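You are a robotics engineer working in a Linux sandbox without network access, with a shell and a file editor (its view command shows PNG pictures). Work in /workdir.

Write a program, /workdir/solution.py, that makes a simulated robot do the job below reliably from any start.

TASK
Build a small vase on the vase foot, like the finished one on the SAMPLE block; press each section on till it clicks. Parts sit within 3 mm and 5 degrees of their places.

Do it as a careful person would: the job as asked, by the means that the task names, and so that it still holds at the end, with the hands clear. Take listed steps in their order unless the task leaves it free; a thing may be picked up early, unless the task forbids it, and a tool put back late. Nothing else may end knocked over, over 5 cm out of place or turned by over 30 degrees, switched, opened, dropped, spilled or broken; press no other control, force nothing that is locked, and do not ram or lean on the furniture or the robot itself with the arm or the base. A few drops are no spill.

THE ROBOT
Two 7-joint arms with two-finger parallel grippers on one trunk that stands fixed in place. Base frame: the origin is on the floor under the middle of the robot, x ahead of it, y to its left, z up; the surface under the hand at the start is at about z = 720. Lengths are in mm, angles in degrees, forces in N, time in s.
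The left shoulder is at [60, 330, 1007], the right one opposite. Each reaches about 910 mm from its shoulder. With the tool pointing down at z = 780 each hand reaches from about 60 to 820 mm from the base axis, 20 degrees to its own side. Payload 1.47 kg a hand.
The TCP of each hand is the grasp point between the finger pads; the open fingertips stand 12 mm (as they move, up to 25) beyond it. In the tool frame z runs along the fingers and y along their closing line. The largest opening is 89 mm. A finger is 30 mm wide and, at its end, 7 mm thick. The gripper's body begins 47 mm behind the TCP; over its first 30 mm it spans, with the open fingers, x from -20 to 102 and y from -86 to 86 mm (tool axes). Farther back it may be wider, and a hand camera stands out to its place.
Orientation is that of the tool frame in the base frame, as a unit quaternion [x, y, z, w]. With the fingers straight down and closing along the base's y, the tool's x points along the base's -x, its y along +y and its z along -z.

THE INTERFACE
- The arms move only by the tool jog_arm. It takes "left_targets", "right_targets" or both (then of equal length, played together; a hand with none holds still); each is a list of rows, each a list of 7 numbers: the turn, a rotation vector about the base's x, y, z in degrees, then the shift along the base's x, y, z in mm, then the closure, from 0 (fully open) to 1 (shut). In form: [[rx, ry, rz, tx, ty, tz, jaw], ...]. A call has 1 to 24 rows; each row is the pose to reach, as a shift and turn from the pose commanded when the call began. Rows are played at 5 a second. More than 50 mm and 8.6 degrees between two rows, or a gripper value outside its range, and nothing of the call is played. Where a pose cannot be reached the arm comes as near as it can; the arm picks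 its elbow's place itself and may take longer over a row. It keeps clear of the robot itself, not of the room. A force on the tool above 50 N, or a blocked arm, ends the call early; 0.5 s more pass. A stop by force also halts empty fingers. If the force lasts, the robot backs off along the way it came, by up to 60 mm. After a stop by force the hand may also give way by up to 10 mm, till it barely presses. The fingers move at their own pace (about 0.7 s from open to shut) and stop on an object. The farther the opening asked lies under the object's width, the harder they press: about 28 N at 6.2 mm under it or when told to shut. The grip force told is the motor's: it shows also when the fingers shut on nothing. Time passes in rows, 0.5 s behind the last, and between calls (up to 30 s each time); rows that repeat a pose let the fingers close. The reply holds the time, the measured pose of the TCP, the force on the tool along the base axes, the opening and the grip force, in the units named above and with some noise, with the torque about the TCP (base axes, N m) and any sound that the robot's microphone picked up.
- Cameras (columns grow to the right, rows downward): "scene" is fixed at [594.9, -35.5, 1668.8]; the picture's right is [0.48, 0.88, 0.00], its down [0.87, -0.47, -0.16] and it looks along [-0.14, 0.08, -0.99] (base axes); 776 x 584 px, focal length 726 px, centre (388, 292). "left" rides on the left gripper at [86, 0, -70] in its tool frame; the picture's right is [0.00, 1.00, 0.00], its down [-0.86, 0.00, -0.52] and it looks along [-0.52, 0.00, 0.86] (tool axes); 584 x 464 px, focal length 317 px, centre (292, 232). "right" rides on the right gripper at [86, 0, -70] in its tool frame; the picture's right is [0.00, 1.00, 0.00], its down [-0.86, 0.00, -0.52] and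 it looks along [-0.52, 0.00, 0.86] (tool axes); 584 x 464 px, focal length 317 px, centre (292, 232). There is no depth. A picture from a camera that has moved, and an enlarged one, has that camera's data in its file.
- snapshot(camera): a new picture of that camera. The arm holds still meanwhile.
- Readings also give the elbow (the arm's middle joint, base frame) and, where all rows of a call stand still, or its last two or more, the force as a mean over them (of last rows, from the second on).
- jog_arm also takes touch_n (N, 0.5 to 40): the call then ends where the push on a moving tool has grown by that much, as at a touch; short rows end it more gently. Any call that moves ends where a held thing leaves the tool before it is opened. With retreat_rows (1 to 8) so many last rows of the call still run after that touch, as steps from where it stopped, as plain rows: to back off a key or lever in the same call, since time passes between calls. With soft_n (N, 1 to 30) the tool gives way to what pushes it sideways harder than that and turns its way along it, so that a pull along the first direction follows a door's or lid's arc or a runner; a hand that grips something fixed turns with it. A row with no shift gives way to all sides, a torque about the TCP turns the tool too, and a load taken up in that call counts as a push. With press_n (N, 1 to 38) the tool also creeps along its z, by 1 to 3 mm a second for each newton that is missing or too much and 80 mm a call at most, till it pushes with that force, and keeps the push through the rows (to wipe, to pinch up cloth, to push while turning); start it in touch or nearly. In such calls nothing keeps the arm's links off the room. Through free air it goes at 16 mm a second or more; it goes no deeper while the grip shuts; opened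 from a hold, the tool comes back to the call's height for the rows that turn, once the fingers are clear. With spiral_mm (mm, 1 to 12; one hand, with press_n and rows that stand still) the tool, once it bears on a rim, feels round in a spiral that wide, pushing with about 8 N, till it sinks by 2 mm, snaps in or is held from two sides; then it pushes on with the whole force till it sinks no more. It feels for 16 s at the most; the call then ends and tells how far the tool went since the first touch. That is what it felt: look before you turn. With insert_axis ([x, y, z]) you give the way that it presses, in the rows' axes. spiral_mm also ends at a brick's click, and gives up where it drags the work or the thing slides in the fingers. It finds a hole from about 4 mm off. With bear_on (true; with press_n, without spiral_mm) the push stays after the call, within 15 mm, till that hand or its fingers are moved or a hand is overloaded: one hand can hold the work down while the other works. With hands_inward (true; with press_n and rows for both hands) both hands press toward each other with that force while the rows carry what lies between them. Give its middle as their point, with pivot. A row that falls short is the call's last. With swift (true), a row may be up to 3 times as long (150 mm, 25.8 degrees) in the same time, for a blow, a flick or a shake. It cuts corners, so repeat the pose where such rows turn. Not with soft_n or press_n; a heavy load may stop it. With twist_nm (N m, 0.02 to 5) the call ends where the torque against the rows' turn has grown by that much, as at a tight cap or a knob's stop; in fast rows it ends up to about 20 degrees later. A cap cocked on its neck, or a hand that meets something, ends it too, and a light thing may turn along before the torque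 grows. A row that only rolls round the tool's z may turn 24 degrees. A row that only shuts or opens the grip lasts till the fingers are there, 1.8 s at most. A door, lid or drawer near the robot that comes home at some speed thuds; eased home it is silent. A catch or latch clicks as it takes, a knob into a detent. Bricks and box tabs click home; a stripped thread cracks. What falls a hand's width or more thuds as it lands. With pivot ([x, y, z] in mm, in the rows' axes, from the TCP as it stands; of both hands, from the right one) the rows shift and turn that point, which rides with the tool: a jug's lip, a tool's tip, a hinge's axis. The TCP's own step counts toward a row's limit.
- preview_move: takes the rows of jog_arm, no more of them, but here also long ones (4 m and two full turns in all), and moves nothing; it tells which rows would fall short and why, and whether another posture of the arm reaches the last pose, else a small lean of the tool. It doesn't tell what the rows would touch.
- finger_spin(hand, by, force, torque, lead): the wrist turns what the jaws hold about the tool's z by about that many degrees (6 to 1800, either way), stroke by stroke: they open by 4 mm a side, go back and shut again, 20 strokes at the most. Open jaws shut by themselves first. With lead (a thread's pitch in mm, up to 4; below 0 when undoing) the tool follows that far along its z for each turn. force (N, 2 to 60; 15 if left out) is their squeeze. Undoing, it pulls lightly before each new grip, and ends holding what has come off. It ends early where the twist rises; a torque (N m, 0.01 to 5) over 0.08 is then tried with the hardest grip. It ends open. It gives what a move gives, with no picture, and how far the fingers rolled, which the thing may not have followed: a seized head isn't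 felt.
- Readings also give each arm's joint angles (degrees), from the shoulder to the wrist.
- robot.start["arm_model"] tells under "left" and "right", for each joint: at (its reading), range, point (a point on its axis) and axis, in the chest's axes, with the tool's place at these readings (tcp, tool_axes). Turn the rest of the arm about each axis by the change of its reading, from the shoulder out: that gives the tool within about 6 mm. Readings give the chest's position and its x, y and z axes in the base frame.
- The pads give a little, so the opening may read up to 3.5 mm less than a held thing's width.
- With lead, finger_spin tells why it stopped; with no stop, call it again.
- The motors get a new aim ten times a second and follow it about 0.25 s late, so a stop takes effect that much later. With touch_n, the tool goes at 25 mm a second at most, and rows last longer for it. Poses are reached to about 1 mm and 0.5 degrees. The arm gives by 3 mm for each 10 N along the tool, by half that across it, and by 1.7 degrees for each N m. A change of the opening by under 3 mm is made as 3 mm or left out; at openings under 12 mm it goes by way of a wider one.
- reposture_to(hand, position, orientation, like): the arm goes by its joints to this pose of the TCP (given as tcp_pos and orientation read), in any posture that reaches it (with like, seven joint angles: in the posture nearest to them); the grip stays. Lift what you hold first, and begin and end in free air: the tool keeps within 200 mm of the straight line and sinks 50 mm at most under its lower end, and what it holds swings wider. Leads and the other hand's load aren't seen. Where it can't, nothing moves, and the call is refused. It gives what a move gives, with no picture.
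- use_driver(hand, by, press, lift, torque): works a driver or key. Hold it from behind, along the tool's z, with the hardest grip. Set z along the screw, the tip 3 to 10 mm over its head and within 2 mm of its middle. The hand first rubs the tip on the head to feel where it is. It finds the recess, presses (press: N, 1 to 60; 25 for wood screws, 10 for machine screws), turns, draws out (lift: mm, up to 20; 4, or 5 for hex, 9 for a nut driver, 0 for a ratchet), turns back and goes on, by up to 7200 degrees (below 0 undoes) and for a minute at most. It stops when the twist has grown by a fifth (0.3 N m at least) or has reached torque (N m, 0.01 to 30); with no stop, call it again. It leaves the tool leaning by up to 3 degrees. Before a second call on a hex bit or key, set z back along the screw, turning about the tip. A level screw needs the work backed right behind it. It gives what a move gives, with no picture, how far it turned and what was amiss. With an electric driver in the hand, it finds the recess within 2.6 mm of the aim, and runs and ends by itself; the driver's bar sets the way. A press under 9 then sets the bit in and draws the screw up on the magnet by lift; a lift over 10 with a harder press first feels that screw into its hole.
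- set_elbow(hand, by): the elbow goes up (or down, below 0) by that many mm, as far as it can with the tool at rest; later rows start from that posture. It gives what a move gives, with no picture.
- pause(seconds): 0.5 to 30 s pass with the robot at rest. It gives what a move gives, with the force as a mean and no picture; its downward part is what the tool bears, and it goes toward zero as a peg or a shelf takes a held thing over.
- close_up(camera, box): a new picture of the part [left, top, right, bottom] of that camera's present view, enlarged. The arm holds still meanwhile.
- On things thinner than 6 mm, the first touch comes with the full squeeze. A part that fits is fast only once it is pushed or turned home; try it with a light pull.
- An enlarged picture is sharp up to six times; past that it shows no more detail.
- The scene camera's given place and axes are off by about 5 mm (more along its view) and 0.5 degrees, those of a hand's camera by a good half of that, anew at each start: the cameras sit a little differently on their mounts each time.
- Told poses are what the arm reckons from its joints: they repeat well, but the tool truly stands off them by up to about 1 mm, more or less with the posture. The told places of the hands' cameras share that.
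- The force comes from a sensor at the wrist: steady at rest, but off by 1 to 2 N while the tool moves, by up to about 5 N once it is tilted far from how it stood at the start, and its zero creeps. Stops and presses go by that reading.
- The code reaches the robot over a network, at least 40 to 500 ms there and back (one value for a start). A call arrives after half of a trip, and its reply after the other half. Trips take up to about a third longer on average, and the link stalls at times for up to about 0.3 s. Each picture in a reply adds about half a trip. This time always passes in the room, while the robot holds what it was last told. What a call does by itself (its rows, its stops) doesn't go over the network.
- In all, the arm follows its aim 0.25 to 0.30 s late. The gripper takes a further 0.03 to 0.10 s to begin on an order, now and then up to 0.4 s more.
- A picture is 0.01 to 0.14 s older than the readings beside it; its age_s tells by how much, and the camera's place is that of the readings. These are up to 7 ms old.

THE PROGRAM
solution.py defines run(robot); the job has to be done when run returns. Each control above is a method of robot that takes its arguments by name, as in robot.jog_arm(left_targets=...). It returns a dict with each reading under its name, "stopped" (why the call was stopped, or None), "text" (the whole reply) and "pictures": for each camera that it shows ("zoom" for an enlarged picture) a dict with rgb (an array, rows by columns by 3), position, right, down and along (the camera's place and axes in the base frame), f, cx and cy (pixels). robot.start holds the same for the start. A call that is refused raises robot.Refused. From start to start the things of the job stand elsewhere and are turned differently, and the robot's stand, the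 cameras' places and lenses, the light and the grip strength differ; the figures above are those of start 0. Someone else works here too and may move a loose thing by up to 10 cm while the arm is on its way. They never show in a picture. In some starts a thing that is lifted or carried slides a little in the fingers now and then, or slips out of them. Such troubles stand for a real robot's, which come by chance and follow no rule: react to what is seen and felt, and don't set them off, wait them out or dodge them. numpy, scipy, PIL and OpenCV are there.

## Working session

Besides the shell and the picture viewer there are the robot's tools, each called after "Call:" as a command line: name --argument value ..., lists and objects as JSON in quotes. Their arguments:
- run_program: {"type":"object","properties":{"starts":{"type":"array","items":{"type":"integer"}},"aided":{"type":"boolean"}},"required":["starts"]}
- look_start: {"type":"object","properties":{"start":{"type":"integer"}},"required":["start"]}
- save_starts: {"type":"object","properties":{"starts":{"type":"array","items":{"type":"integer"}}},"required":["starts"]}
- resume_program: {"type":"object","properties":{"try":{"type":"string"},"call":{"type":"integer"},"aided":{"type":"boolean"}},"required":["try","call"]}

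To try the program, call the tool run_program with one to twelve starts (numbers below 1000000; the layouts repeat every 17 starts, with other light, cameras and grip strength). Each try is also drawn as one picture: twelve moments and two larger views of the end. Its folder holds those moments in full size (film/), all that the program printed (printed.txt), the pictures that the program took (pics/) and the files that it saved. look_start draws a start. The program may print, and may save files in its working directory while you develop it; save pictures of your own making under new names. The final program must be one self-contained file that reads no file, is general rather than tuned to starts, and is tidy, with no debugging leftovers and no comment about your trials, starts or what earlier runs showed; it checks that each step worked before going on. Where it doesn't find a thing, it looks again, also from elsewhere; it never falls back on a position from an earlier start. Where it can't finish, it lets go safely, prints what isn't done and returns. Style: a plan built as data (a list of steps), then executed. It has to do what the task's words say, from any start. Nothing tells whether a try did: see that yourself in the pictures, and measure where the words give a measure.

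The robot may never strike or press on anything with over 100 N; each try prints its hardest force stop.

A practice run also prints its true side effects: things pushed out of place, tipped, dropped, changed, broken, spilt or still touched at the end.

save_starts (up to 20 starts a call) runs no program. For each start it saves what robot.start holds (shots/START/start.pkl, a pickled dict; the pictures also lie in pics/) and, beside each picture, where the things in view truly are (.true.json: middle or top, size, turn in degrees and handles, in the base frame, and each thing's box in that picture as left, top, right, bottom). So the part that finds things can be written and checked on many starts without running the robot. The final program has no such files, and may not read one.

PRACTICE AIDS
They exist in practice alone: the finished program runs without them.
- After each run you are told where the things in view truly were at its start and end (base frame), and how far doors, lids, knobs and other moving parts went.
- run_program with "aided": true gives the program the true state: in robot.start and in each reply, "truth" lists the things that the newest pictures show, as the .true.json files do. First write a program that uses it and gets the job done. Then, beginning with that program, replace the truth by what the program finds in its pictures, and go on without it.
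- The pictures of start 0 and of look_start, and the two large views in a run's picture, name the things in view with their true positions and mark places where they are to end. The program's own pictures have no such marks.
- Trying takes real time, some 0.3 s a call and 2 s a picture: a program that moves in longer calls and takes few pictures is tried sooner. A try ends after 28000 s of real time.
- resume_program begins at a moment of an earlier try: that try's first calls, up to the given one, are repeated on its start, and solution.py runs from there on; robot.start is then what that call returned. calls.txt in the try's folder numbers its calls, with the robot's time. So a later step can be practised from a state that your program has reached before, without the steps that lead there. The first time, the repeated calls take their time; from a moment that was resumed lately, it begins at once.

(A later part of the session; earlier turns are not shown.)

```bash
cd /workdir && cat src/60_grips.py dev/log.py
```

```text
# ---------------------------------------------------------------------------
# Grips, and the choice among them
# ---------------------------------------------------------------------------

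SPIGOT, GIRTH, ENDS = "spigot", "girth", "ends"
SPARE_OPENING = 11.0


def is_upright(part):
    return part.lean < 10


def direction_of(part):
    """The azimuth that the top of a lying part points to; 0 for one that stands on either end."""
    return 0.0 if abs(part.axis[2]) > 0.98 else azimuth(part.axis)


def grip_width(shape, style):
    return {SPIGOT: 2 * shape.spigot, GIRTH: 2 * shape.radius, ENDS: shape.height}[style]


def grip_poses(part, style, yaws, tilts):
    """The hand's poses for a style of grip."""
    poses = np.column_stack([np.zeros((len(yaws), 3)), yaws, tilts])
    axes, shape = tool_axes(poses), part.shape
    tip = finger_tip(grip_width(shape, style))
    if style == SPIGOT:
        up = part.axis @ axes
        slant = np.degrees(np.arctan2(up[:, 0], -up[:, 2]))
        inset = np.interp(slant, [5, 10, 20, 30, 45, 80], [PAD_HALF_WIDTH, 9, 5, 3, 0, -9])
        point = part.at(shape.seat + (0.2 if is_upright(part) else 0.9))
        in_tool = [-PAD_HALF_WIDTH, 0, tip] + inset[:, None] * np.cross(up, [0, 1, 0])
    else:
        point = part.middle if style == ENDS else part.at(shape.outer[shape.outer[:, 0].argmax(), 1])
        sine, cosine = np.abs(np.sin(np.radians(tilts))) + 1e-6, np.cos(np.radians(tilts))
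        room = point[2] - part.skin()[:, 2].min() - (5 if is_upright(part) else 1.8)
        aside = np.clip((8 * cosine + PAD_HALF_WIDTH * sine - room) / sine, 0, 9)
        depth = np.minimum((room - (PAD_HALF_WIDTH - aside) * sine) / cosine, 15)
        in_tool = np.column_stack([-np.sign(tilts) * aside, 0 * depth, tip - depth])
    return shifted(poses, point - np.einsum("nij,nj->ni", axes, in_tool))


def holding_poses(held, place, yaws):
    """The hand's poses that hold a part upright with its base at a place."""
    tilt = np.degrees(np.arctan2(held.axis[0], -held.axis[2]))
    poses = np.column_stack([np.zeros((len(yaws), 3)), yaws, np.full(len(yaws), tilt)])
    return shifted(poses, place - tool_axes(poses) @ held.base)


def load_spheres(held):
    """Rows of (x, y, z, radius) that enclose a held part."""
    skin = held.skin().reshape(len(held.shape.outer), -1, 3)[[0, -4, -1]].reshape(-1, 3)
    return np.column_stack([skin[::2], np.ones(len(skin[::2]))])


def yaws_about(side, place):
    return azimuth(place - shoulder_of(side)) + np.arange(-165.0, 181, 15)


@dataclass
class Grip:
    """A way to take a part as it was seen."""
    side: str
    style: str
    part: Part
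    pose: np.ndarray
    cost: float

    @property
    def width(self):
        return grip_width(self.part.shape, self.style)

    @property
    def opening(self):
        return self.width + SPARE_OPENING

    @property
    def held(self):
        return self.part.seen_from(self.pose[:3], tool_axes(self.pose))

    def pose_for(self, part):
        """The pose for the same grip on the part as it is seen now."""
        yaw = self.pose[3] + wrap(direction_of(part) - direction_of(self.part))
        return grip_poses(part, self.style, np.array([yaw]), self.pose[4:])[0]


def possible_grips(side, part, style, obstacles):
    """The grips of a style that this hand can reach, the best one for each lean of the fingers."""
    outward = azimuth(part.middle - shoulder_of(side))
    if abs(part.axis[2]) > 0.98:
        if style == ENDS:
            return []
        yaws = yaws_about(side, part.middle)
        tilts = [0.0, 12, 20, 28, 36, 44]
    else:
        turns = np.array({SPIGOT: [0], GIRTH: [0, 180], ENDS: [-90, 90]}[style])
        yaws = outward + wrap(direction_of(part) + turns - outward)
        tilts = [90 - part.lean] if style == SPIGOT else [-25.0, -12, 0, 12, 24, 36, 48]
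    spheres = hand_spheres(grip_width(part.shape, style) + SPARE_OPENING)
    grips = []
    for tilt in tilts:
        poses = grip_poses(part, style, yaws, np.full(len(yaws), tilt))
        costs = np.maximum(*(obstacles.cost(side, shifted(poses, UP * rise), spheres) for rise in (0, TRAVEL_HEIGHT)))
        costs += abs(tilt) / 15 + np.abs(yaws - outward) / 200
        if np.isfinite(costs.min()):
            grips.append(Grip(side, style, part, poses[costs.argmin()], costs.min()))
    return grips


def mounting_style(shape):
    return GIRTH if shape is MOUTH else SPIGOT


def best_yaw(side, held, width, place, obstacles):
    """(cost, yaw) for the hand that lowers a held part to a place."""
    yaws = yaws_about(side, place)
    poses = holding_poses(held, place, yaws)
    costs = np.maximum(*(obstacles.cost(side, shifted(poses, UP * rise), hand_spheres(width + 8)) for rise in (0, 35)))
    costs += np.abs(yaws - azimuth(place - shoulder_of(side))) / 200
    return costs.min(), yaws[costs.argmin()]


def best_mount(bench, part, handicaps):
    """(cost, grip) for the best grip with which one hand can take a part and set it on the vase."""
    obstacles, place = bench.obstacles(part.shape), bench.stack.at(bench.stack.shape.seat)
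    return min(((grip.cost + handicaps[side] + best_yaw(side, grip.held, grip.width, place, obstacles)[0], grip)
                for side in SIDES for grip in possible_grips(side, part, mounting_style(part.shape), obstacles)),
               key=lambda option: option[0], default=(np.inf, None))


def possible_releases(side, held, width, spot, obstacles):
    """The ways for a hand to set its load down at a spot, other than upside down: (cost, pose, the part at rest)."""
    yaws, tilts = yaws_about(side, spot), np.arange(-36.0, 57)
    elevations = 90 - angle_between(tool_axes(tilts[:, None] * [0, 0, 0, 0, 1]) @ held.axis, UP)
    spheres = np.vstack([hand_spheres(width + SPARE_OPENING), load_spheres(held)])
    for rest in held.shape.rests[:-1]:
        misses = np.abs(elevations - rest[0])
        k = (misses + 0.1 * np.abs(tilts)).argmin()
        if misses[k] > 20:
            continue
        poses = np.column_stack([np.zeros((len(yaws), 3)), yaws, np.full(len(yaws), tilts[k])])
        loads = [held.carried_to(0 * UP, axes) for axes in tool_axes(poses)]
        poses[:, :2] = [spot[:2] - load.middle[:2] for load in loads]
        poses[:, 2] = TABLE_Z - loads[0].skin()[:, 2].min()
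        costs = np.maximum(*(obstacles.cost(side, shifted(poses, UP * rise), spheres) for rise in (0.5, TRAVEL_HEIGHT)))
        costs += misses[k] / 4 + abs(tilts[k]) / 15 + np.abs(yaws - yaws.mean()) / 200
        for cost, pose, load in zip(costs, poses, loads):
            if np.isfinite(cost):
                yield cost, pose, resting(held.shape, spot, rest, azimuth(load.axis))


def best_release(bench, side, held, width, near, handicaps):
    """(cost, pose) for setting a load down so that it is easiest to mount afterwards."""
    obstacles = bench.obstacles(held.shape)
    releases = [release for spot in bench.free_spots(held.shape, side, near)
                for release in possible_releases(side, held, width, spot, obstacles)]
    return min(((cost + min(best_mount(bench, part, handicaps)[0], 12 + part.lean / 10), pose)
                for cost, pose, part in sorted(releases, key=lambda release: release[0])[:40]),
               key=lambda option: option[0], default=(np.inf, None))


def best_move(bench, part, handicaps):
    """(cost, grip) for the best grip with which to put a part where, or how, it is easier to mount."""
    obstacles, options = bench.obstacles(part.shape), []
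    for side in SIDES:
        for style in (SPIGOT, GIRTH, ENDS):
            grips = sorted(possible_grips(side, part, style, obstacles), key=lambda grip: grip.cost)
            options += [(grip.cost + handicaps[side]
                         + best_release(bench, side, grip.held, grip.width, part.middle, handicaps)[0], grip)
                        for grip in grips[:1]]
    return min(options, key=lambda option: option[0], default=(np.inf, None))



# ---- development only ----
import pickle as _pk
from PIL import Image as _Im
np.set_printoptions(precision=2, suppress=True, linewidth=170)
_n = [0]; _R = [None]; _T = {}; _time = [0]
def _overlay(view, part, size=464):
    im = view.rgb.astype(np.uint8).copy()
    uv = view.project(view.edges_of(part, 1.0)[0])
    for u in uv: cv2.circle(im, tuple(int(x) for x in np.round(u * 16)), 14, (255, 0, 0), -1, cv2.LINE_AA, 4)
    return im
def log(*a, view=None, part=None, truth=None):
    a = [round(float(x), 2) if isinstance(x, (float, np.floating)) else x for x in a]
    if view is not None:
        _n[0] += 1; _Im.fromarray(_overlay(view, part)).save(f'fit{_n[0]:03d}.jpg', quality=88); a.append(f'#{_n[0]}')
        if a[0] == 'load':
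            v = copy(view); v.fields = {}; v.rgb = view.rgb.astype(np.uint8)
            _pk.dump(dict(rgb=v.rgb, f=v.f, centre=v.centre, eye=v.eye, axes=v.axes, fingers=vars(v.screens[0]), name=part.shape.name, base=part.base, axis=part.axis, truth=_T.get(part.shape.name)), open(f'load{_n[0]:03d}.pkl', 'wb'))
    if truth and truth in _T: a += ['TRUE', _T[truth]['centre'], _T[truth]['tilt']]
    print(f'[{_time[0]:.0f}s c{_R[0].n}]', *[str(x).replace('array', '').replace('np.float64', '') for x in a], flush=True)
class _Spy:
    def __init__(s, r): s.r = r; s.n = 0; s.start = r.start; s.Refused = r.Refused
    def __getattr__(s, k):
        f = getattr(s.r, k)
        def g(**kw):
            s.n += 1; rep = f(**kw); _time[0] = rep.get('time_s', _time[0])
            for t in rep.get('truth') or []: _T[t['name']] = t
            if rep.get('heard') or (rep.get('stopped') and 'as much as was asked' not in rep['stopped']): print(f'    !! c{s.n}', k, rep.get('heard'), rep.get('stopped'))
            return rep
        return g
_run = run
def run(robot):
    _R[0] = r = _Spy(robot)
    _run(r)
```

```bash
cd /workdir && cat src/70_skills.py
```

```text
# ---------------------------------------------------------------------------
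# The work
# ---------------------------------------------------------------------------

CLEAR_ENOUGH = 0.25
MOST_PRESS = 36.0
ATTEMPTS = 6
AWKWARD = 5.5

# (yaw from straight out, tilt, camera's angle off the vertical, distance)
CALIBRATION_VIEWS = [(0, 0, 25, 200), (-90, 0, 10, 190), (-90, 0, 38, 140), (-40, 28, 0, 190), (0, 28, 12, 135),
                     (40, 28, -8, 160), (90, 0, 38, 140), (90, 0, 10, 190)]


def head_of(part):
    """The uppermost section of a part, which may be a stack of them."""
    count = next((k for k in range(1, len(SECTIONS) + 1) if part.shape is vase(k)), 0)
    return Part(SECTIONS[count - 1], part.at(LEVELS[count - 1]), part.axis) if count else part


class Builder:
    def __init__(self, robot):
        self.robot = robot
        self.arms = {side: Arm(robot, side) for side in SIDES}
        self.bench = Bench(robot)
        self.rng = np.random.default_rng(0)
        self.working = None

    # --- getting about ---

    def obstacles_for(self, arm):
        return self.bench.obstacles(arm.held and arm.held.shape)

    def travel(self, arm, goal):
        """Takes the hand, and what it holds, to a pose through free air."""
        route = find_route(arm.side, arm.pose, goal, arm.spheres, self.obstacles_for(arm), bool(arm.held), self.rng)
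        if route is None:
            raise Trouble(f"the {arm.side} hand has no clear way")
        self.go(arm, route, 25.0 if arm.held else 45.0)

    def go(self, arm, waypoints, step=20.0, **options):
        if not arm.move(waypoints, step, **options):
            raise Trouble(f"the {arm.side} hand stopped short: {arm.reply['stopped'] or 'out of reach'}")

    def settle(self, arm, pose, within=0.35):
        """Goes to a pose close by, and corrects what the joints' friction leaves."""
        for _ in range(3):
            self.go(arm, pose, 8.0)
            if np.linalg.norm((arm.position - pose[:3])[:2]) < within:
                break

    def park(self, arm):
        if arm.parked:
            return
        if self.bench.clutter is None:
            arm.nudge(UP * max(1100 - arm.position[2], 0), 40.0)
        else:
            self.travel(arm, parking_pose(arm.side))
        if self.bench.clutter is None or np.abs(arm.reading("joint angles")[[2, 4, 6]]).max() > 25:
            arm.reposture(parking_pose(arm.side))
        arm.parked = True

    # --- looking ---

    def look_over(self, *wanted):
        """Surveys the bench with both hands out of the way."""
        for arm in self.arms.values():
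            self.park(arm)
        self.bench.survey()
        log("survey", {s.name: (p.middle.round(), p.lean.round()) for s, p in self.bench.loose.items()},
            self.bench.stack and self.bench.stack.base)
        if not self.bench.stack or any(shape not in self.bench.loose for shape in wanted):
            raise Trouble("not everything is in sight")

    def sight(self, arm, part, reach):
        """Finds a part in a close-up of the hand's camera, within `reach` of where it should be: (view, part)."""
        head = head_of(part)
        view = arm.camera.close_up(head.middle, 2.6 * head.shape.radius + 2 * reach + 24)
        alone = reach > 10 and head.base[2] < TABLE_Z + 20
        turns = [0] if abs(part.axis[2]) > 0.98 else [-8, -4, 0, 4, 8]
        found = max((match(view, part.moved(0, UP * turn), reach, alone) for turn in turns), key=lambda fit: fit[0])[1]
        sharp = refine([view], [found], np.array([3, 3, 3, 0, 0, 5.0]))
        log("sight", head.shape.name, sharp.base, sharp.base - part.base, clarity(view, sharp), view=view, part=sharp)
        if clarity(view, sharp) < CLEAR_ENOUGH:
            raise Trouble(f"the {part.shape.name} is not where it was")
        return view, sharp

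    def level(self, view, part, height):
        """The part, moved along the line of sight until its middle is at that height."""
        return part.moved(view.cast(view.project(part.middle), height * UP) - part.middle)

    def viewpoint(self, arm, near, part):
        """A pose beside `near` from which the camera sees a part whole and from well above."""
        ways = heading(near[3] + np.arange(0.0, 360, 45))
        poses = np.array([shifted(near, way * aside + UP * rise) for way in [0 * UP, *ways]
                          for aside in (35, 60) for rise in (10, 40)])
        obstacles = self.obstacles_for(arm)
        poses[:, 2] += np.maximum(TRAVEL_HEIGHT - obstacles.check(arm.side, poses, arm.spheres)[2], 0)
        costs = obstacles.cost(arm.side, poses, arm.spheres)
        for k in np.nonzero(np.isfinite(costs))[0]:
            view = arm.camera.view_from(arm.camera.lens, poses[k, :3], tool_axes(poses[k]), part.middle)
            around = part.top + (part.shape.radius + 8) * heading(np.arange(0.0, 360, 15))
            shown = (np.abs(view.project(around) - view.size / 2) < view.size / 2).all(1)
            for screen in view.screens:
                shown &= ~screen.hides(around, view.eye)
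            costs[k] += 12 * (1 - shown.mean()) + angle_between(unit(view.eye - part.top), UP) / 12
        if not np.isfinite(costs.min()):
            raise Trouble(f"the {arm.side} camera cannot get a view of the {part.shape.name}")
        return poses[costs.argmin()]

    def approach(self, arm, part, pose_over):
        """Brings the hand to `pose_over(part)`, measuring the part on the way and from there."""
        self.travel(arm, self.viewpoint(arm, pose_over(part), head_of(part)))
        first_view, first = self.sight(arm, part, 14)
        part = self.level(first_view, first, part.middle[2])
        self.bench.note(part)
        if arm.held:
            self.check_load(arm)
        self.travel(arm, pose_over(part))
        view, second = self.sight(arm, part, 2.5)
        tilt = 3.0 if not is_upright(part) else 0.3 if part.shape.height > 60 else 0.0
        part = refine([first_view, view], [first, second], np.array([2, 2, 0.1, tilt, tilt, 3]), (0.5, 0.4))
        log("both", part.base, part.top, part.axis, clarity(first_view, part), clarity(view, part), truth=head_of(part).shape.name)
        if arm.held:
            self.check_load(arm)
        return part

    def calibrate(self, arm):
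        """Measures how the hand's camera sits on its mount, by looking at one upright part from several sides."""
        def poses_around(part):
            yaw, tilt, slant, distance = np.array(CALIBRATION_VIEWS, float).T
            yaw += azimuth(part.base - shoulder_of(arm.side))
            eyes = part.top + distance[:, None] * (heading(yaw) * np.sin(np.radians(slant))[:, None]
                                                   + UP * np.cos(np.radians(slant))[:, None])
            poses = np.column_stack([eyes, yaw, tilt])
            poses = shifted(poses, -tool_axes(poses) @ arm.camera.place)
            strain, gap, height = self.bench.obstacles().check(arm.side, poses, hand_spheres(arm.opening))
            return poses[(strain < 0.85) & (gap > 8) & (height > 35)]

        arm.set_opening(MAX_OPENING)
        upright = [part for part in [*self.bench.loose.values(), head_of(self.bench.stack)] if is_upright(part)]
        part = max(upright, key=lambda part: len(poses_around(part)) + (part.shape in (CUP, SHOULDER, CONE)) * 1.5
                   + (part.shape in self.bench.loose) + self.rng.random())
        height, views, fits = part.base[2], [], []
        for k in range(len(CALIBRATION_VIEWS)):
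            poses = poses_around(part)
            if k >= len(poses):
                break
            self.travel(arm, poses[k])
            view, fit = self.sight(arm, part, 9 if views else 26)
            part = part if views else self.level(view, fit, part.middle[2])
            views.append(view)
            fits.append(fit)
        if len(views) < 3:
            raise Trouble(f"the {arm.side} camera has too few views of the {part.shape.name}")
        mount, part = fit_mount(views, fits, height)
        misses = [np.linalg.norm(view.remounted(mount).project(part.top) - view.project(fit.top)) / view.scale
                  for view, fit in zip(views, fits)]
        log("mount", mount, part.base, np.array(misses), truth=part.shape.name)
        if max(misses) > 1.5:
            raise Trouble(f"the {part.shape.name} has moved")
        arm.camera.mount, arm.camera.calibrated = mount, True
        self.bench.note(part)

    def check_load(self, arm):
        """Looks at the held part and takes note of how it lies between the fingers."""
        load = arm.load
        view = arm.camera.close_up(load.middle, 2.6 * load.shape.radius + 36)
        view.screens.pop()
        slid = [load.moved(-UP * sag, arm.axes[:, 1] * turn) for sag in (0, 4, 8) for turn in range(-36, 37, 6)]
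        fits = []
        for guesses, reach in (([load], 3), (slid, 12)):
            found = max((match(view, guess, reach, False, unit(view.eye - load.middle)) for guess in guesses),
                        key=lambda fit: fit[0])[1]
            found = refine([view], [found], np.array([1, 0.5, 1, 1, 2, 0]), frame=arm.axes)
            fits.append((clarity(view, found), found))
            if fits[-1][0] > 0.42:
                break
        sure, found = max(fits, key=lambda fit: fit[0])
        held = found.seen_from(arm.position, arm.axes)
        log("load", held.base - arm.held.base, held.axis - arm.held.axis, clarity(view, load), [round(f[0], 2) for f in fits],
            arm.opening, view=view, part=found, truth=load.shape.name)
        if sure < CLEAR_ENOUGH:
            raise Trouble(f"the {load.shape.name} does not lie in the fingers as it should")
        arm.held = held

    # --- handling ---

    def pick(self, grip):
        """Takes a part off the table and lifts it."""
        arm = self.arms[grip.side]
        arm.asked_opening = max(grip.opening, 50)

        def pose_over(part, gap=14.0):
            pose = grip.pose_for(part)
            x, _, z = tool_axes(pose)[2]
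            lowest = pose[2] + z * finger_tip(grip.width) - abs(x) * PAD_HALF_WIDTH
            return shifted(pose, UP * (part.column()[3] - lowest + gap))

        part = self.approach(arm, grip.part, pose_over)
        pose, shape = grip.pose_for(part), part.shape
        arm.asked_opening = grip.opening
        self.settle(arm, pose_over(part, 4.0), 1.0)
        self.working = arm
        arm.move(pose, 2.5, touch_n=5)
        log("down", arm.position - pose[:3], arm.force, arm.reply["stopped"])
        if np.linalg.norm(arm.position - pose[:3]) > 2.5:
            raise Trouble(f"the fingers met something on their way down to the {shape.name}")
        if abs(arm.position[2] - pose[2]) > 0.5:
            arm.move(pose, 2.5, touch_n=5)
        arm.set_opening(0)
        log("grip", arm.opening, grip.width, arm.position - pose[:3], arm.force, arm.reading("finger_force"))
        if not -(6 if shape is MOUTH else 2.5) < arm.opening - grip.width < 1.5:
            raise Trouble(f"the fingers did not close on the {shape.name} as they should")
        held = part.seen_from(arm.position, arm.axes)
        arm.held, self.gripped = held.moved([0, -held.middle[1], 0]), arm.opening
        self.go(arm, shifted(arm.pose, UP * TRAVEL_HEIGHT), 15.0)

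    def set_down(self, arm):
        """Puts the held part on the table, where it will be easy to take again."""
        shape = arm.held.shape
        _, pose = best_release(self.bench, arm.side, arm.held, arm.opening, arm.position, self.handicaps())
        log("set down", _, pose)
        if pose is None:
            raise Trouble(f"there is no room to put the {shape.name} down")
        self.travel(arm, shifted(pose, UP * 30))
        self.go(arm, shifted(pose, UP * 8), 8.0, touch_n=4)
        arm.nudge(-UP * 12, 0.7, touch_n=3)
        log("put", arm.position - pose[:3], arm.force, arm.reply["stopped"])
        self.let_go(arm)

    def let_go(self, arm):
        arm.set_opening(arm.opening + SPARE_OPENING)
        arm.held = None
        self.go(arm, shifted(arm.pose, UP * 35), 8.0)
        self.working = None

    def handicaps(self):
        """What speaks against each hand: its camera may still have to be measured."""
        return {side: 1.5 * (not arm.camera.calibrated) for side, arm in self.arms.items()}

    def take_up(self, shape):
        """Gets a section into a hand that can set it on the vase, putting it elsewhere first if need be."""
        for _ in range(6):
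            self.look_over(shape)
            part = self.bench.loose[shape]
            cost, grip = best_mount(self.bench, part, self.handicaps())
            detour, other_grip = best_move(self.bench, part, self.handicaps()) if cost > AWKWARD else (np.inf, None)
            log("choose", cost, grip and (grip.side, grip.pose), detour, other_grip and (other_grip.side, other_grip.style, other_grip.pose))
            if not np.isfinite(min(cost, detour)):
                break
            direct = cost < detour + 1
            grip = grip if direct else other_grip
            arm = self.arms[grip.side]
            if not arm.camera.calibrated:
                self.calibrate(arm)
                continue
            self.pick(grip)
            if direct:
                return arm
            self.set_down(arm)
        raise Trouble(f"no hand can get a good grip on the {shape.name}")

    def put_on(self, shape):
        """Sets a section on the spigot of the one before it."""
        arm = self.take_up(shape)
        stack = self.bench.stack
        yaw = best_yaw(arm.side, arm.held, arm.opening, stack.at(stack.shape.seat), self.bench.obstacles(shape))[1]

        def pose_over(stack, rise=12.0):
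            return holding_poses(arm.held, stack.top + UP * rise, [yaw])[0]

        log("yaw", yaw, pose_over(stack))
        stack = self.approach(arm, stack, pose_over)
        self.settle(arm, pose_over(stack, 2.5))
        log("over", arm.position - pose_over(stack, 2.5)[:3], arm.force, arm.reading("joint angles"))
        self.unloaded = arm.force
        arm.nudge(-UP * 12, 0.55, touch_n=3.5)
        depth = stack.top[2] - arm.load.base[2]
        log("entered", depth, arm.position - pose_over(stack, 2.5)[:3], arm.force - self.unloaded, bool(arm.reply["stopped"]), arm.reply.get("heard"))
        if depth < 3.5:
            raise Trouble(f"the {shape.name} did not slide onto the {head_of(stack).shape.name}")
        self.bench.built += 1
        self.bench.stack = Part(vase(self.bench.built), self.bench.stack.base)
        del self.bench.loose[shape]

    def press_home(self, shape):
        """Presses the uppermost section down until it clicks, and lets go."""
        arm = self.working
        start, clicks, aim = arm.position, arm.clicks, np.zeros(3)
        for k in range(16):
            push = arm.force - self.unloaded
            log("  press", arm.position - start, push, arm.reply.get("heard"), arm.opening)
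            if arm.clicks > clicks or push[2] > MOST_PRESS:
                break
            shift = (start - arm.position) * [0.7, 0.7, 0] - (3.5 if push[2] < 11 else 2.2) * UP
            aim += shift
            arm.nudge(shift, 1.8)
        arm.nudge(-aim + UP * (arm.position[2] - start[2]), 4.0)
        log("eased", arm.position - start, arm.force - self.unloaded)
        self.let_go(arm)
        if arm.clicks == clicks:
            raise Trouble(f"the {shape.name} did not click")

    def recover(self):
        arm = self.working
        if arm:
            log("recover", arm.opening, arm.position, arm.held and arm.load.base)
            if arm.held and abs(arm.opening - self.gripped) < 3:
                self.go(arm, shifted(arm.pose, UP * 15), 5.0)
                self.set_down(arm)
            else:
                self.let_go(arm)


PLAN = [(action, shape) for shape in SECTIONS[1:] for action in (Builder.put_on, Builder.press_home)]


def run(robot):
    builder = Builder(robot)
    for action, shape in PLAN:
        for attempt in range(3):
            log("=====", action.__name__, shape.name, attempt)
            try:
                builder.recover() if attempt else None
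                action(builder, shape)
                break
            except Trouble as trouble:
                print("trouble:", trouble)
                if action is Builder.press_home:
                    return
        else:
            return
    for arm in builder.arms.values():
        builder.park(arm)
```

```bash
cd /workdir && ls runs/017_start4 runs/017_start4/film | head -80; cat runs/017_start4/printed.txt | cut -c1-260 | tail -70
```

```text
runs/017_start4:
calls.txt
film
film.png
fit001.jpg
fit002.jpg
fit003.jpg
fit004.jpg
fit005.jpg
fit006.jpg
fit007.jpg
fit008.jpg
fit009.jpg
fit010.jpg
fit011.jpg
fit012.jpg
fit013.jpg
fit014.jpg
fit015.jpg
fit016.jpg
fit017.jpg
fit018.jpg
fit019.jpg
fit020.jpg
fit021.jpg
fit022.jpg
fit023.jpg
fit024.jpg
fit025.jpg
fit026.jpg
fit027.jpg
fit028.jpg
fit029.jpg
fit030.jpg
fit031.jpg
fit032.jpg
fit033.jpg
fit034.jpg
fit035.jpg
fit036.jpg
fit037.jpg
fit038.jpg
fit039.jpg
fit040.jpg
fit041.jpg
fit042.jpg
fit043.jpg
fit044.jpg
fit045.jpg
load012.pkl
load014.pkl
load018.pkl
load020.pkl
load024.pkl
load026.pkl
load030.pkl
load032.pkl
pics
printed.txt
solution.py

runs/017_start4/film:
00_0s.png
01_28s.png
02_53s.png
03_91s.png
04_119s.png
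05_155s.png
06_193s.png
07_232s.png
08_292s.png
09_382s.png
10_433s.png
11_492s.png
[314s c184] ===== press_home neck cone 0
[314s c184]   press [0. 0. 0.] [-0.1 -0.1  1.3] None 14.0
[316s c185]   press [ 0.2 -0.1 -0.1] [-0.6  0.2  3.9] None 14.0
[318s c186]   press [ 0.2 -0.2 -0.2] [-0.7  0.5  7.2] None 14.0
[320s c187]   press [ 0.5 -0.4 -0.2] [-2.1  1.2 10. ] None 14.0
[321s c188]   press [ 0.8 -0.4 -0.1] [-1.7  1.2 13. ] None 14.0
[323s c189]   press [ 0.8 -0.2 -0.2] [-1.7  0.6 14.7] None 14.0
[324s c190]   press [ 1.1 -0.3 -0.4] [-2.   0.6 16.2] None 14.0
    !! c191 jog_arm snap None
[326s c191]   press [ 0.2 -0.4 -1.5] [-2.9  1.3 17.8] snap 14.0
[328s c192] eased [-0.3 -0.2 -1.4] [ 0.6 -0.3  1. ]
[332s c194] ===== put_on neck collar 0
[341s c204]    found fluted mouth 1.47
[341s c204]    found neck collar 1.24
[341s c204]    found neck bead 1.19
[341s c204]    found throat tube 1.16
[341s c204]    found vase 0.94
[341s c204] survey {'fluted mouth': (([ 586., -192.,  734.]), (0.0)), 'neck collar': (([ 467., -332.,  733.]), (0.0)), 'neck bead': (([638., -74., 733.]), (0.0)), 'throat tube': (([ 542., -143.,  731.]), (89.0))} [758.3  -33.47 720.  ]
[341s c204] choose 5.02 ('left', ([ 466.93, -330.77,  767.54,  -73.39,   28.  ])) inf None
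[358s c207] sight neck collar [ 467.13 -333.12  721.03] [-0.12 -1.28  1.03] 0.56 #33
[360s c209] sight neck collar [ 467.01 -332.96  721.04] [-0.07  0.15  1.04] 0.49 #34
[360s c209] both [ 467.1  -333.11  721.53] [ 467.1  -333.11  747.08] [0. 0. 1.] 0.55 0.49 TRUE [467.0, -333.0, 733.0] 0
[364s c211] down [-0.18  0.44 -0.67] [0.1 0.1 0.2] None
[367s c213] grip 13.2 14.48 [-0.48 -0.46  0.33] [ 0.2  0.3 -0.1] 27.3
[369s c214] yaw -27.5 [757.57 -33.13 916.87 -27.5   28.27]
    !! c215 jog_arm thud stopped in row 13 (left hand): the held thing left the tool; the commanded pose is now the measured one
trouble: the left hand stopped short: stopped in row 13 (left hand): the held thing left the tool; the commanded pose is now the measured one
[372s c215] ===== put_on neck collar 1
[372s c215] recover 0.0 [ 624.1 -114.9  911.7] [ 624.78 -115.51  863.83]
[384s c226]    found fluted mouth 1.5
[384s c226]    found neck collar 1.24
[384s c226]    found neck bead 1.19
[384s c226]    found throat tube 1.16
[384s c226]    found vase 0.94
[384s c226] survey {'fluted mouth': (([ 586., -192.,  734.]), (0.0)), 'neck collar': (([ 579., -439.,  733.]), (0.0)), 'neck bead': (([638., -74., 733.]), (0.0)), 'throat tube': (([ 542., -143.,  731.]), (89.0))} [758.3  -33.49 720.  ]
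[384s c226] choose 8.31 ('right', ([ 579.64, -439.69,  767.54,  123.17,   28.  ])) 7.94 ('right', 'spigot', ([ 579.03, -438.75,  762.98,  -41.83,    0.  ]))
[406s c229] sight neck collar [ 578.14 -438.85  722.5 ] [-0.89 -0.1   2.5 ] 0.53 #35
[410s c231] sight neck collar [ 580.15 -439.2   722.47] [ 3.1  -0.55  2.47] 0.51 #36
[412s c233] sight neck collar [ 579.82 -439.38  722.38] [ 2.77 -0.72  2.38] 0.48 #37
[416s c235] sight neck collar [ 578.05 -438.1   721.35] [1.   0.56 1.35] 0.57 #38
[420s c237] sight neck collar [ 576.45 -440.11  722.06] [-0.6  -1.46  2.06] 0.52 #39
[423s c239] sight neck collar [ 578.01 -440.58  722.61] [ 0.96 -1.93  2.61] 0.58 #40
[426s c241] sight neck collar [ 577.63 -440.79  722.84] [ 0.58 -2.13  2.84] 0.52 #41
[426s c241] mount [ 1.04 -1.98  1.27  0.03 -0.09  0.24] [ 578.83 -440.04  719.93] [0.19 0.09 0.09 0.24 0.14 0.07 0.06] TRUE [579.0, -440.0, 733.0] 0
[432s c250]    found fluted mouth 1.46
[432s c250]    found neck collar 1.24
[432s c250]    found neck bead 1.19
[432s c250]    found throat tube 1.17
[432s c250]    found vase 0.94
[432s c250] survey {'fluted mouth': (([ 586., -192.,  734.]), (0.0)), 'neck collar': (([ 579., -440.,  733.]), (0.0)), 'neck bead': (([638., -74., 733.]), (0.0)), 'throat tube': (([ 542., -143.,  731.]), (89.0))} [758.29 -33.49 720.  ]
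[432s c250] choose 6.58 ('right', ([ 578.13, -440.52,  767.54,   48.06,   28.  ])) 5.39 ('right', 'spigot', ([ 578.88, -439.69,  762.98,  -41.94,    0.  ]))
[452s c252] sight neck collar [ 578.85 -440.61  720.71] [-0.03 -0.92  0.71] 0.54 #42
[454s c254] sight neck collar [ 578.19 -440.19  720.02] [-0.57  0.33  0.02] 0.51 #43
[454s c254] both [ 578.84 -440.68  721.04] [ 578.84 -440.68  746.59] [0. 0. 1.] 0.54 0.48 TRUE [579.0, -440.0, 733.0] 0
[458s c256] down [ 0.86 -0.12 10.88] [-0.3 -0.2  0.9] stopped in row 3 (right hand): the force on the tool changed by as much as was asked; the commanded pose now lies on the row's line, as far along as the tool got
trouble: the fingers met something on their way down to the neck collar
[458s c256] ===== put_on neck collar 2
[458s c256] recover 26.0 [ 579.7 -440.8  774.9] None
[465s c266]    found fluted mouth 1.49
[465s c266]    found neck collar 1.23
[465s c266]    found neck bead 1.19
[465s c266]    found throat tube 1.18
[465s c266]    found vase 0.94
[465s c266] survey {'fluted mouth': (([ 586., -193.,  734.]), (0.0)), 'neck collar': (([ 579., -440.,  733.]), (0.0)), 'neck bead': (([638., -74., 733.]), (0.0)), 'throat tube': (([ 542., -144.,  731.]), (89.0))} [758.31 -33.5  720.  ]
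[465s c266] choose 6.62 ('right', ([ 579.66, -440.8 ,  767.54,  138.02,   28.  ])) 5.12 ('right', 'spigot', ([ 578.83, -440.05,  762.98,  -41.98,    0.  ]))
[486s c268] sight neck collar [ 579.1  -440.5   720.76] [ 0.28 -0.45  0.76] 0.54 #44
[488s c270] sight neck collar [ 578.89 -440.11  720.52] [-0.11  0.3   0.52] 0.52 #45
[488s c270] both [ 579.17 -440.48  721.09] [ 579.17 -440.48  746.64] [0. 0. 1.] 0.54 0.51 TRUE [579.0, -440.0, 733.0] 0
[492s c272] down [ 0.13 -0.32 11.13] [-0.1 -0.4  0.1] stopped in row 3 (right hand): the force on the tool changed by as much as was asked; the commanded pose now lies on the row's line, as far along as the tool got
trouble: the fingers met something on their way down to the neck collar
```

```bash
cd /workdir && cat runs/017_start9/printed.txt | cut -c1-260 | tail -90
```

```text
[536s c354] choose 0.78 ('right', ([608.58,  -9.48, 768.1 ,  30.3 ,   0.  ])) inf None
[546s c357] sight throat tube [608.69  -9.31 721.64] [0.11 0.17 1.64] 0.51 #63
[548s c359] sight throat tube [608.95  -9.32 720.99] [0.51 0.11 0.99] 0.56 #64
[548s c359] both [608.6   -9.43 720.56] [608.6   -9.43 751.21] [0. 0. 1.] 0.49 0.54 TRUE [609.0, -9.0, 735.0] 0
[551s c361] down [ 0.2  -0.17 -0.06] [-0.2 -0.1 -0.3] None
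[552s c362] grip 15.7 16.3 [ 0.1  -0.17 -0.16] [-0.2  0.  -0.2] 27.9
[554s c363] yaw 17.91 [ 559.76 -168.43  952.24   17.91    0.03]
[557s c365] sight neck bead [ 559.9  -168.33  719.79] [ 0.13  0.13 -0.21] 0.34 #65
[557s c366] load [0.05 0.27 2.59] [-0.01  0.    0.  ] 0.01 [(0.55)] 15.2 #66 TRUE [503.0, -186.0, 956.0] 0
[559s c368] sight neck bead [ 560.06 -168.53  720.51] [ 0.11 -0.21  0.51] 0.36 #67
[559s c368] both [ 560.29 -168.19  720.14] [ 559.87 -168.5   892.44] [-0. -0.  1.] 0.34 0.36 TRUE [560.0, -168.0, 880.0] 0
[559s c369] load [ 0.1  -0.1   0.01] [-0.  0.  0.] 0.53 [(0.54)] 15.2 #68 TRUE [560.0, -168.0, 920.0] 0
[563s c372] over [0.26 0.27 0.12] [ 0.  -0.5 -0.7] [-101.1  -32.2  105.9  103.2   32.7   71.4  -22.6]
[565s c373] entered -1.02 [ 0.26  0.17 -1.48] [-0.7  0.   1.2] True None
trouble: the throat tube did not slide onto the neck bead
[565s c373] ===== put_on throat tube 1
[565s c373] recover 15.2 [ 560.5 -168.   944. ] [ 559.77 -168.29  893.47]
[567s c374] set down 0.97 [594.1  -20.18 770.59  30.1   -1.  ]
[579s c377] put [-0.6  -0.02  0.31] [-0.3 -0.4  0.2] stopped in row 13 (right hand): the force on the tool changed by as much as was asked; the commanded pose now lies on the row's line, as far along as the tool got
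[590s c385]    found fluted mouth 1.42
[590s c385]    found throat tube 1.31
[590s c385]    found vase 0.83
[590s c385] survey {'fluted mouth': (([765., 200., 734.]), (0.0)), 'throat tube': (([593., -21., 735.]), (0.0))} [ 559.75 -168.53  720.  ]
[590s c385] choose 0.78 ('right', ([593.03, -20.7 , 768.1 ,  30.12,   0.  ])) inf None
[598s c387] sight throat tube [592.93 -20.62 721.3 ] [-0.11  0.08  1.3 ] 0.51 #69
[599s c389] sight throat tube [593.65 -20.64 720.76] [0.91 0.06 0.76] 0.56 #70
[599s c389] both [592.83 -20.87 719.73] [592.83 -20.87 750.38] [0. 0. 1.] 0.42 0.46 TRUE [593.0, -20.0, 735.0] 0
[602s c391] down [ 0.27  0.47 -0.04] [-0.1 -0.2 -0.1] None
[604s c392] grip 15.7 16.3 [0.37 0.37 0.26] [ 0.  -0.6  0.6] 27.9
[605s c393] yaw 17.91 [ 560.22 -168.34  952.66   17.91   -0.08]
[608s c395] sight neck bead [ 560.19 -168.62  720.1 ] [ 0.44 -0.09  0.1 ] 0.34 #71
[608s c396] load [ 0.66  0.15 -0.58] [-0.01  0.    0.  ] 0.39 [(0.55)] 15.7 #72 TRUE [503.0, -187.0, 960.0] 0
[610s c398] sight neck bead [ 559.82 -168.64  720.44] [-0.38  0.01  0.44] 0.36 #73
[610s c398] both [ 560.52 -168.38  720.94] [ 560.17 -168.63  893.24] [-0. -0.  1.] 0.34 0.35 TRUE [560.0, -168.0, 880.0] 0
[610s c399] load [-0.01 -0.13 -0.09] [ 0.  0. -0.] 0.53 [(0.54)] 15.7 #74 TRUE [560.0, -168.0, 919.0] 1
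[614s c402] over [ 0.37  0.85 -0.04] [-0.1 -0.1 -0.5] [-98.9 -37.9 100.7 103.   38.9  73.9 -26.6]
[619s c403] entered 6.54 [ 0.17  0.05 -9.04] [ 0.  -0.1  0.9] True None
[619s c403] ===== press_home throat tube 0
[619s c403]   press [0. 0. 0.] [ 0.  -0.1  0.9] None 15.7
[620s c404]   press [ 0.   0.  -0.1] [-0.2  0.   5.4] None 15.7
[622s c405]   press [ 1.   0.  -0.5] [-2.1  0.2 12.5] None 15.7
[623s c406]   press [ 1.2  0.  -0.6] [-2.   0.3 15.5] None 15.7
    !! c407 jog_arm snap None
[625s c407]   press [ 1.1  0.1 -1.4] [-2.6 -0.2 17.9] snap 15.7
[626s c408] eased [-0.1 -0.2 -1.3] [0.  0.  0.8]
[629s c410] ===== put_on fluted mouth 0
[634s c414]    found fluted mouth 1.42
[634s c414] survey {'fluted mouth': (([765., 200., 734.]), (0.0))} None
trouble: not everything is in sight
[634s c414] ===== put_on fluted mouth 1
[634s c417]    found fluted mouth 1.46
[634s c417] survey {'fluted mouth': (([765., 200., 734.]), (0.0))} None
trouble: not everything is in sight
[634s c417] ===== put_on fluted mouth 2
[634s c420]    found fluted mouth 1.44
[634s c420]    found vase 0.82
[634s c420] survey {'fluted mouth': (([765., 200., 734.]), (0.0))} [ 559.88 -168.58  720.  ]
[634s c420] choose 1.96 ('left', ([763.38, 200.41, 754.71, -10.44,  12.  ])) inf None
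[644s c422] sight fluted mouth [764.92 200.31 719.78] [-0.08  0.2  -0.22] 0.62 #75
[645s c424] sight fluted mouth [764.47 200.13 719.58] [-0.45 -0.17 -0.42] 0.57 #76
[645s c424] both [764.89 200.18 720.27] [764.89 200.18 747.27] [0. 0. 1.] 0.62 0.54 TRUE [765.0, 201.0, 734.0] 0
[650s c426] down [ 0.73  0.32 -0.48] [ 0.4  0.3 -0.6] None
[651s c427] grip 48.8 50.0 [ 0.73  0.12 -0.38] [ 0.3  0.2 -0.5] 27.7
[652s c428] yaw -44.93 [ 559.24 -167.89  961.28  -44.93   11.85]
[657s c430] sight throat tube [ 559.88 -169.45  719.6 ] [-0.01 -0.87 -0.4 ] 0.3 #77
[657s c431] load [-0.49 -0.05  0.41] [ 0.01 -0.01  0.  ] 0.55 [(0.56)] 48.8 #78 TRUE [518.0, -125.0, 980.0] 0
[659s c433] sight throat tube [ 560.22 -169.4   722.17] [0.38 0.08 2.17] 0.32 #79
[659s c433] both [ 559.95 -169.95  720.77] [ 559.81 -168.83  915.72] [-0.    0.01  1.  ] 0.4 0.34 TRUE [560.0, -168.0, 901.0] 0
[659s c434] load [-0.04  0.04 -0.06] [ 0. -0.  0.] 0.52 [(0.52)] 48.8 #80 TRUE [560.0, -169.0, 941.0] 1
[663s c437] over [ 0.56  0.21 -0.08] [ 0.5  0.1 -1.3] [ 17.1  48.8  49.2  65.3 -39.3  68.   17.5]
[668s c438] entered 6.79 [ 0.36 -0.19 -9.28] [0.  0.2 1.2] True None
[668s c438] ===== press_home fluted mouth 0
[668s c438]   press [0. 0. 0.] [0.  0.2 1.2] None 48.8
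[670s c439]   press [ 0.3 -0.3  0. ] [0.  0.7 4.3] None 48.8
[671s c440]   press [ 0.1 -0.2 -0.2] [-0.2  0.7  8.6] None 48.8
[672s c441]   press [ 0.1 -0.3 -0.3] [ 0.   0.7 12. ] None 48.8
[674s c442]   press [ 0.5 -0.9 -0.2] [-0.2  1.1 13.8] None 48.8
[675s c443]   press [ 0.4 -1.1 -0.6] [-0.5  0.7 15.9] None 48.8
[677s c444]   press [ 0.1  0.2 -3.7] [ 0.1  0.1 14.6] None 48.0
[678s c445]   press [-0.2 -0.1 -3.9] [-0.1  0.  16.2] None 48.0
[680s c446]   press [ 0.3 -0.2 -6. ] [-0.1  0.  17.2] None 47.7
[681s c447]   press [-0.2 -0.5 -8.1] [ 0.4  0.  17.4] None 47.7
[682s c448]   press [-0.1 -0.2 -9.9] [ 0.   0.  17.6] None 47.7
[684s c449]   press [  0.3  -0.1 -12.2] [-0.1  0.  17.6] None 47.2
[685s c450]   press [ -0.2  -0.1 -14.9] [ 0.   0.  17.6] None 47.2
[686s c451]   press [  0.1   0.7 -21.1] [ 0.9 -1.7 11.2] None 51.2
[688s c452]   press [ -1.5   2.1 -32.8] [-0.5  0.   3.9] None 39.2
[690s c453]   press [ -0.2   0.7 -32.6] [-2.2  2.2  8.9] None 39.2
[692s c455] eased [ -0.7   0.2 -32.6] [-0.6  1.6  1.3]
trouble: the fluted mouth did not click
```

View /workdir/runs/017_start4/film.png

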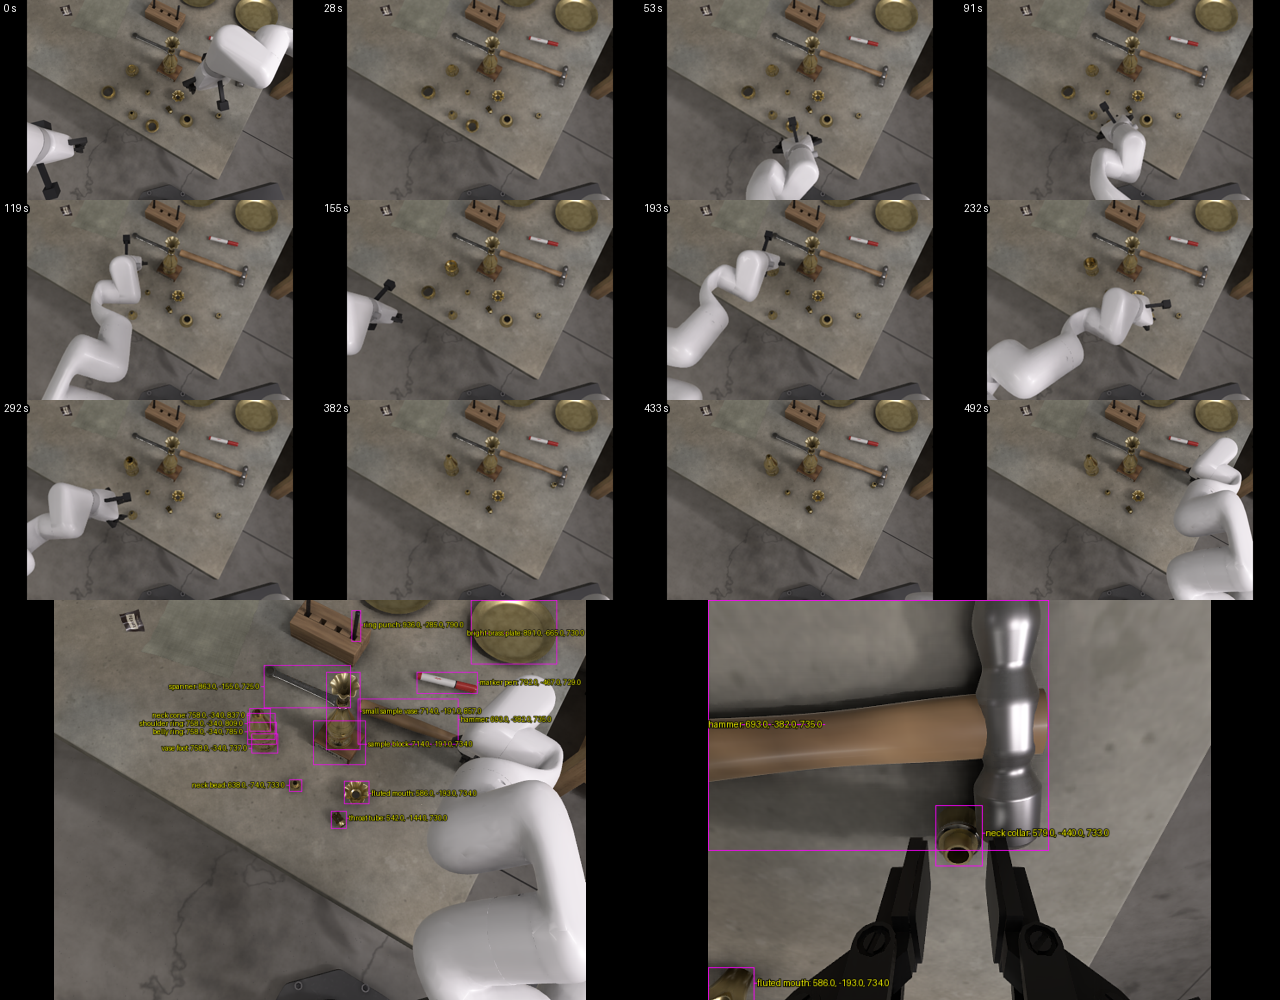

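```bash
cd /workdir && sed -n 205,275p runs/017_start4/calls.txt | cut -c1-330; ls runs/017_start4/pics | tail -30
```

```text
205 354.2 s jog_arm
206 358.4 s jog_arm
207 358.6 s close_up
208 360.2 s jog_arm
209 360.5 s close_up
210 362.1 s jog_arm
211 364.3 s jog_arm
212 365.6 s jog_arm
213 367.3 s jog_arm
214 369.1 s jog_arm
215 372.3 s jog_arm
216 373.9 s jog_arm
217 375.9 s jog_arm
218 381.9 s jog_arm
219 384.3 s jog_arm
220 384.6 s snapshot
221 385.6 s close_up
222 386.0 s close_up
223 386.4 s close_up
224 386.8 s close_up
225 387.1 s close_up
226 387.6 s close_up
227 402.5 s jog_arm
228 406.2 s jog_arm
229 406.4 s close_up
230 410.3 s jog_arm
231 410.5 s close_up
232 412.3 s jog_arm
233 412.6 s close_up
234 415.6 s jog_arm
235 415.9 s close_up
236 420.1 s jog_arm
237 420.4 s close_up
238 423.4 s jog_arm
239 423.7 s close_up
240 425.6 s jog_arm
241 425.8 s close_up
242 431.3 s jog_arm
243 432.4 s jog_arm
244 432.7 s snapshot
245 433.7 s close_up
246 434.1 s close_up
247 434.4 s close_up
248 434.8 s close_up
249 435.2 s close_up
250 435.7 s close_up
251 452.4 s jog_arm
252 452.7 s close_up
253 454.4 s jog_arm
254 454.7 s close_up
255 456.3 s jog_arm
256 457.7 s jog_arm
257 459.3 s jog_arm
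258 461.4 s jog_arm
259 465.1 s jog_arm
260 465.4 s snapshot
261 466.4 s close_up
262 466.8 s close_up
263 467.2 s close_up
264 467.6 s close_up
265 468.0 s close_up
266 468.3 s close_up
267 485.7 s jog_arm
268 486.0 s close_up
269 488.4 s jog_arm
270 488.6 s close_up
271 490.4 s jog_arm
272 491.6 s jog_arm
281_zoom.json
281_zoom.png
282_zoom.json
282_zoom.png
283_zoom.json
283_zoom.png
284_zoom.json
284_zoom.png
286_zoom.json
286_zoom.png
288_zoom.json
288_zoom.png
295_scene.json
295_scene.png
296_zoom.json
296_zoom.png
297_zoom.json
297_zoom.png
298_zoom.json
298_zoom.png
299_zoom.json
299_zoom.png
300_zoom.json
300_zoom.png
301_zoom.json
301_zoom.png
303_zoom.json
303_zoom.png
305_zoom.json
305_zoom.png
```

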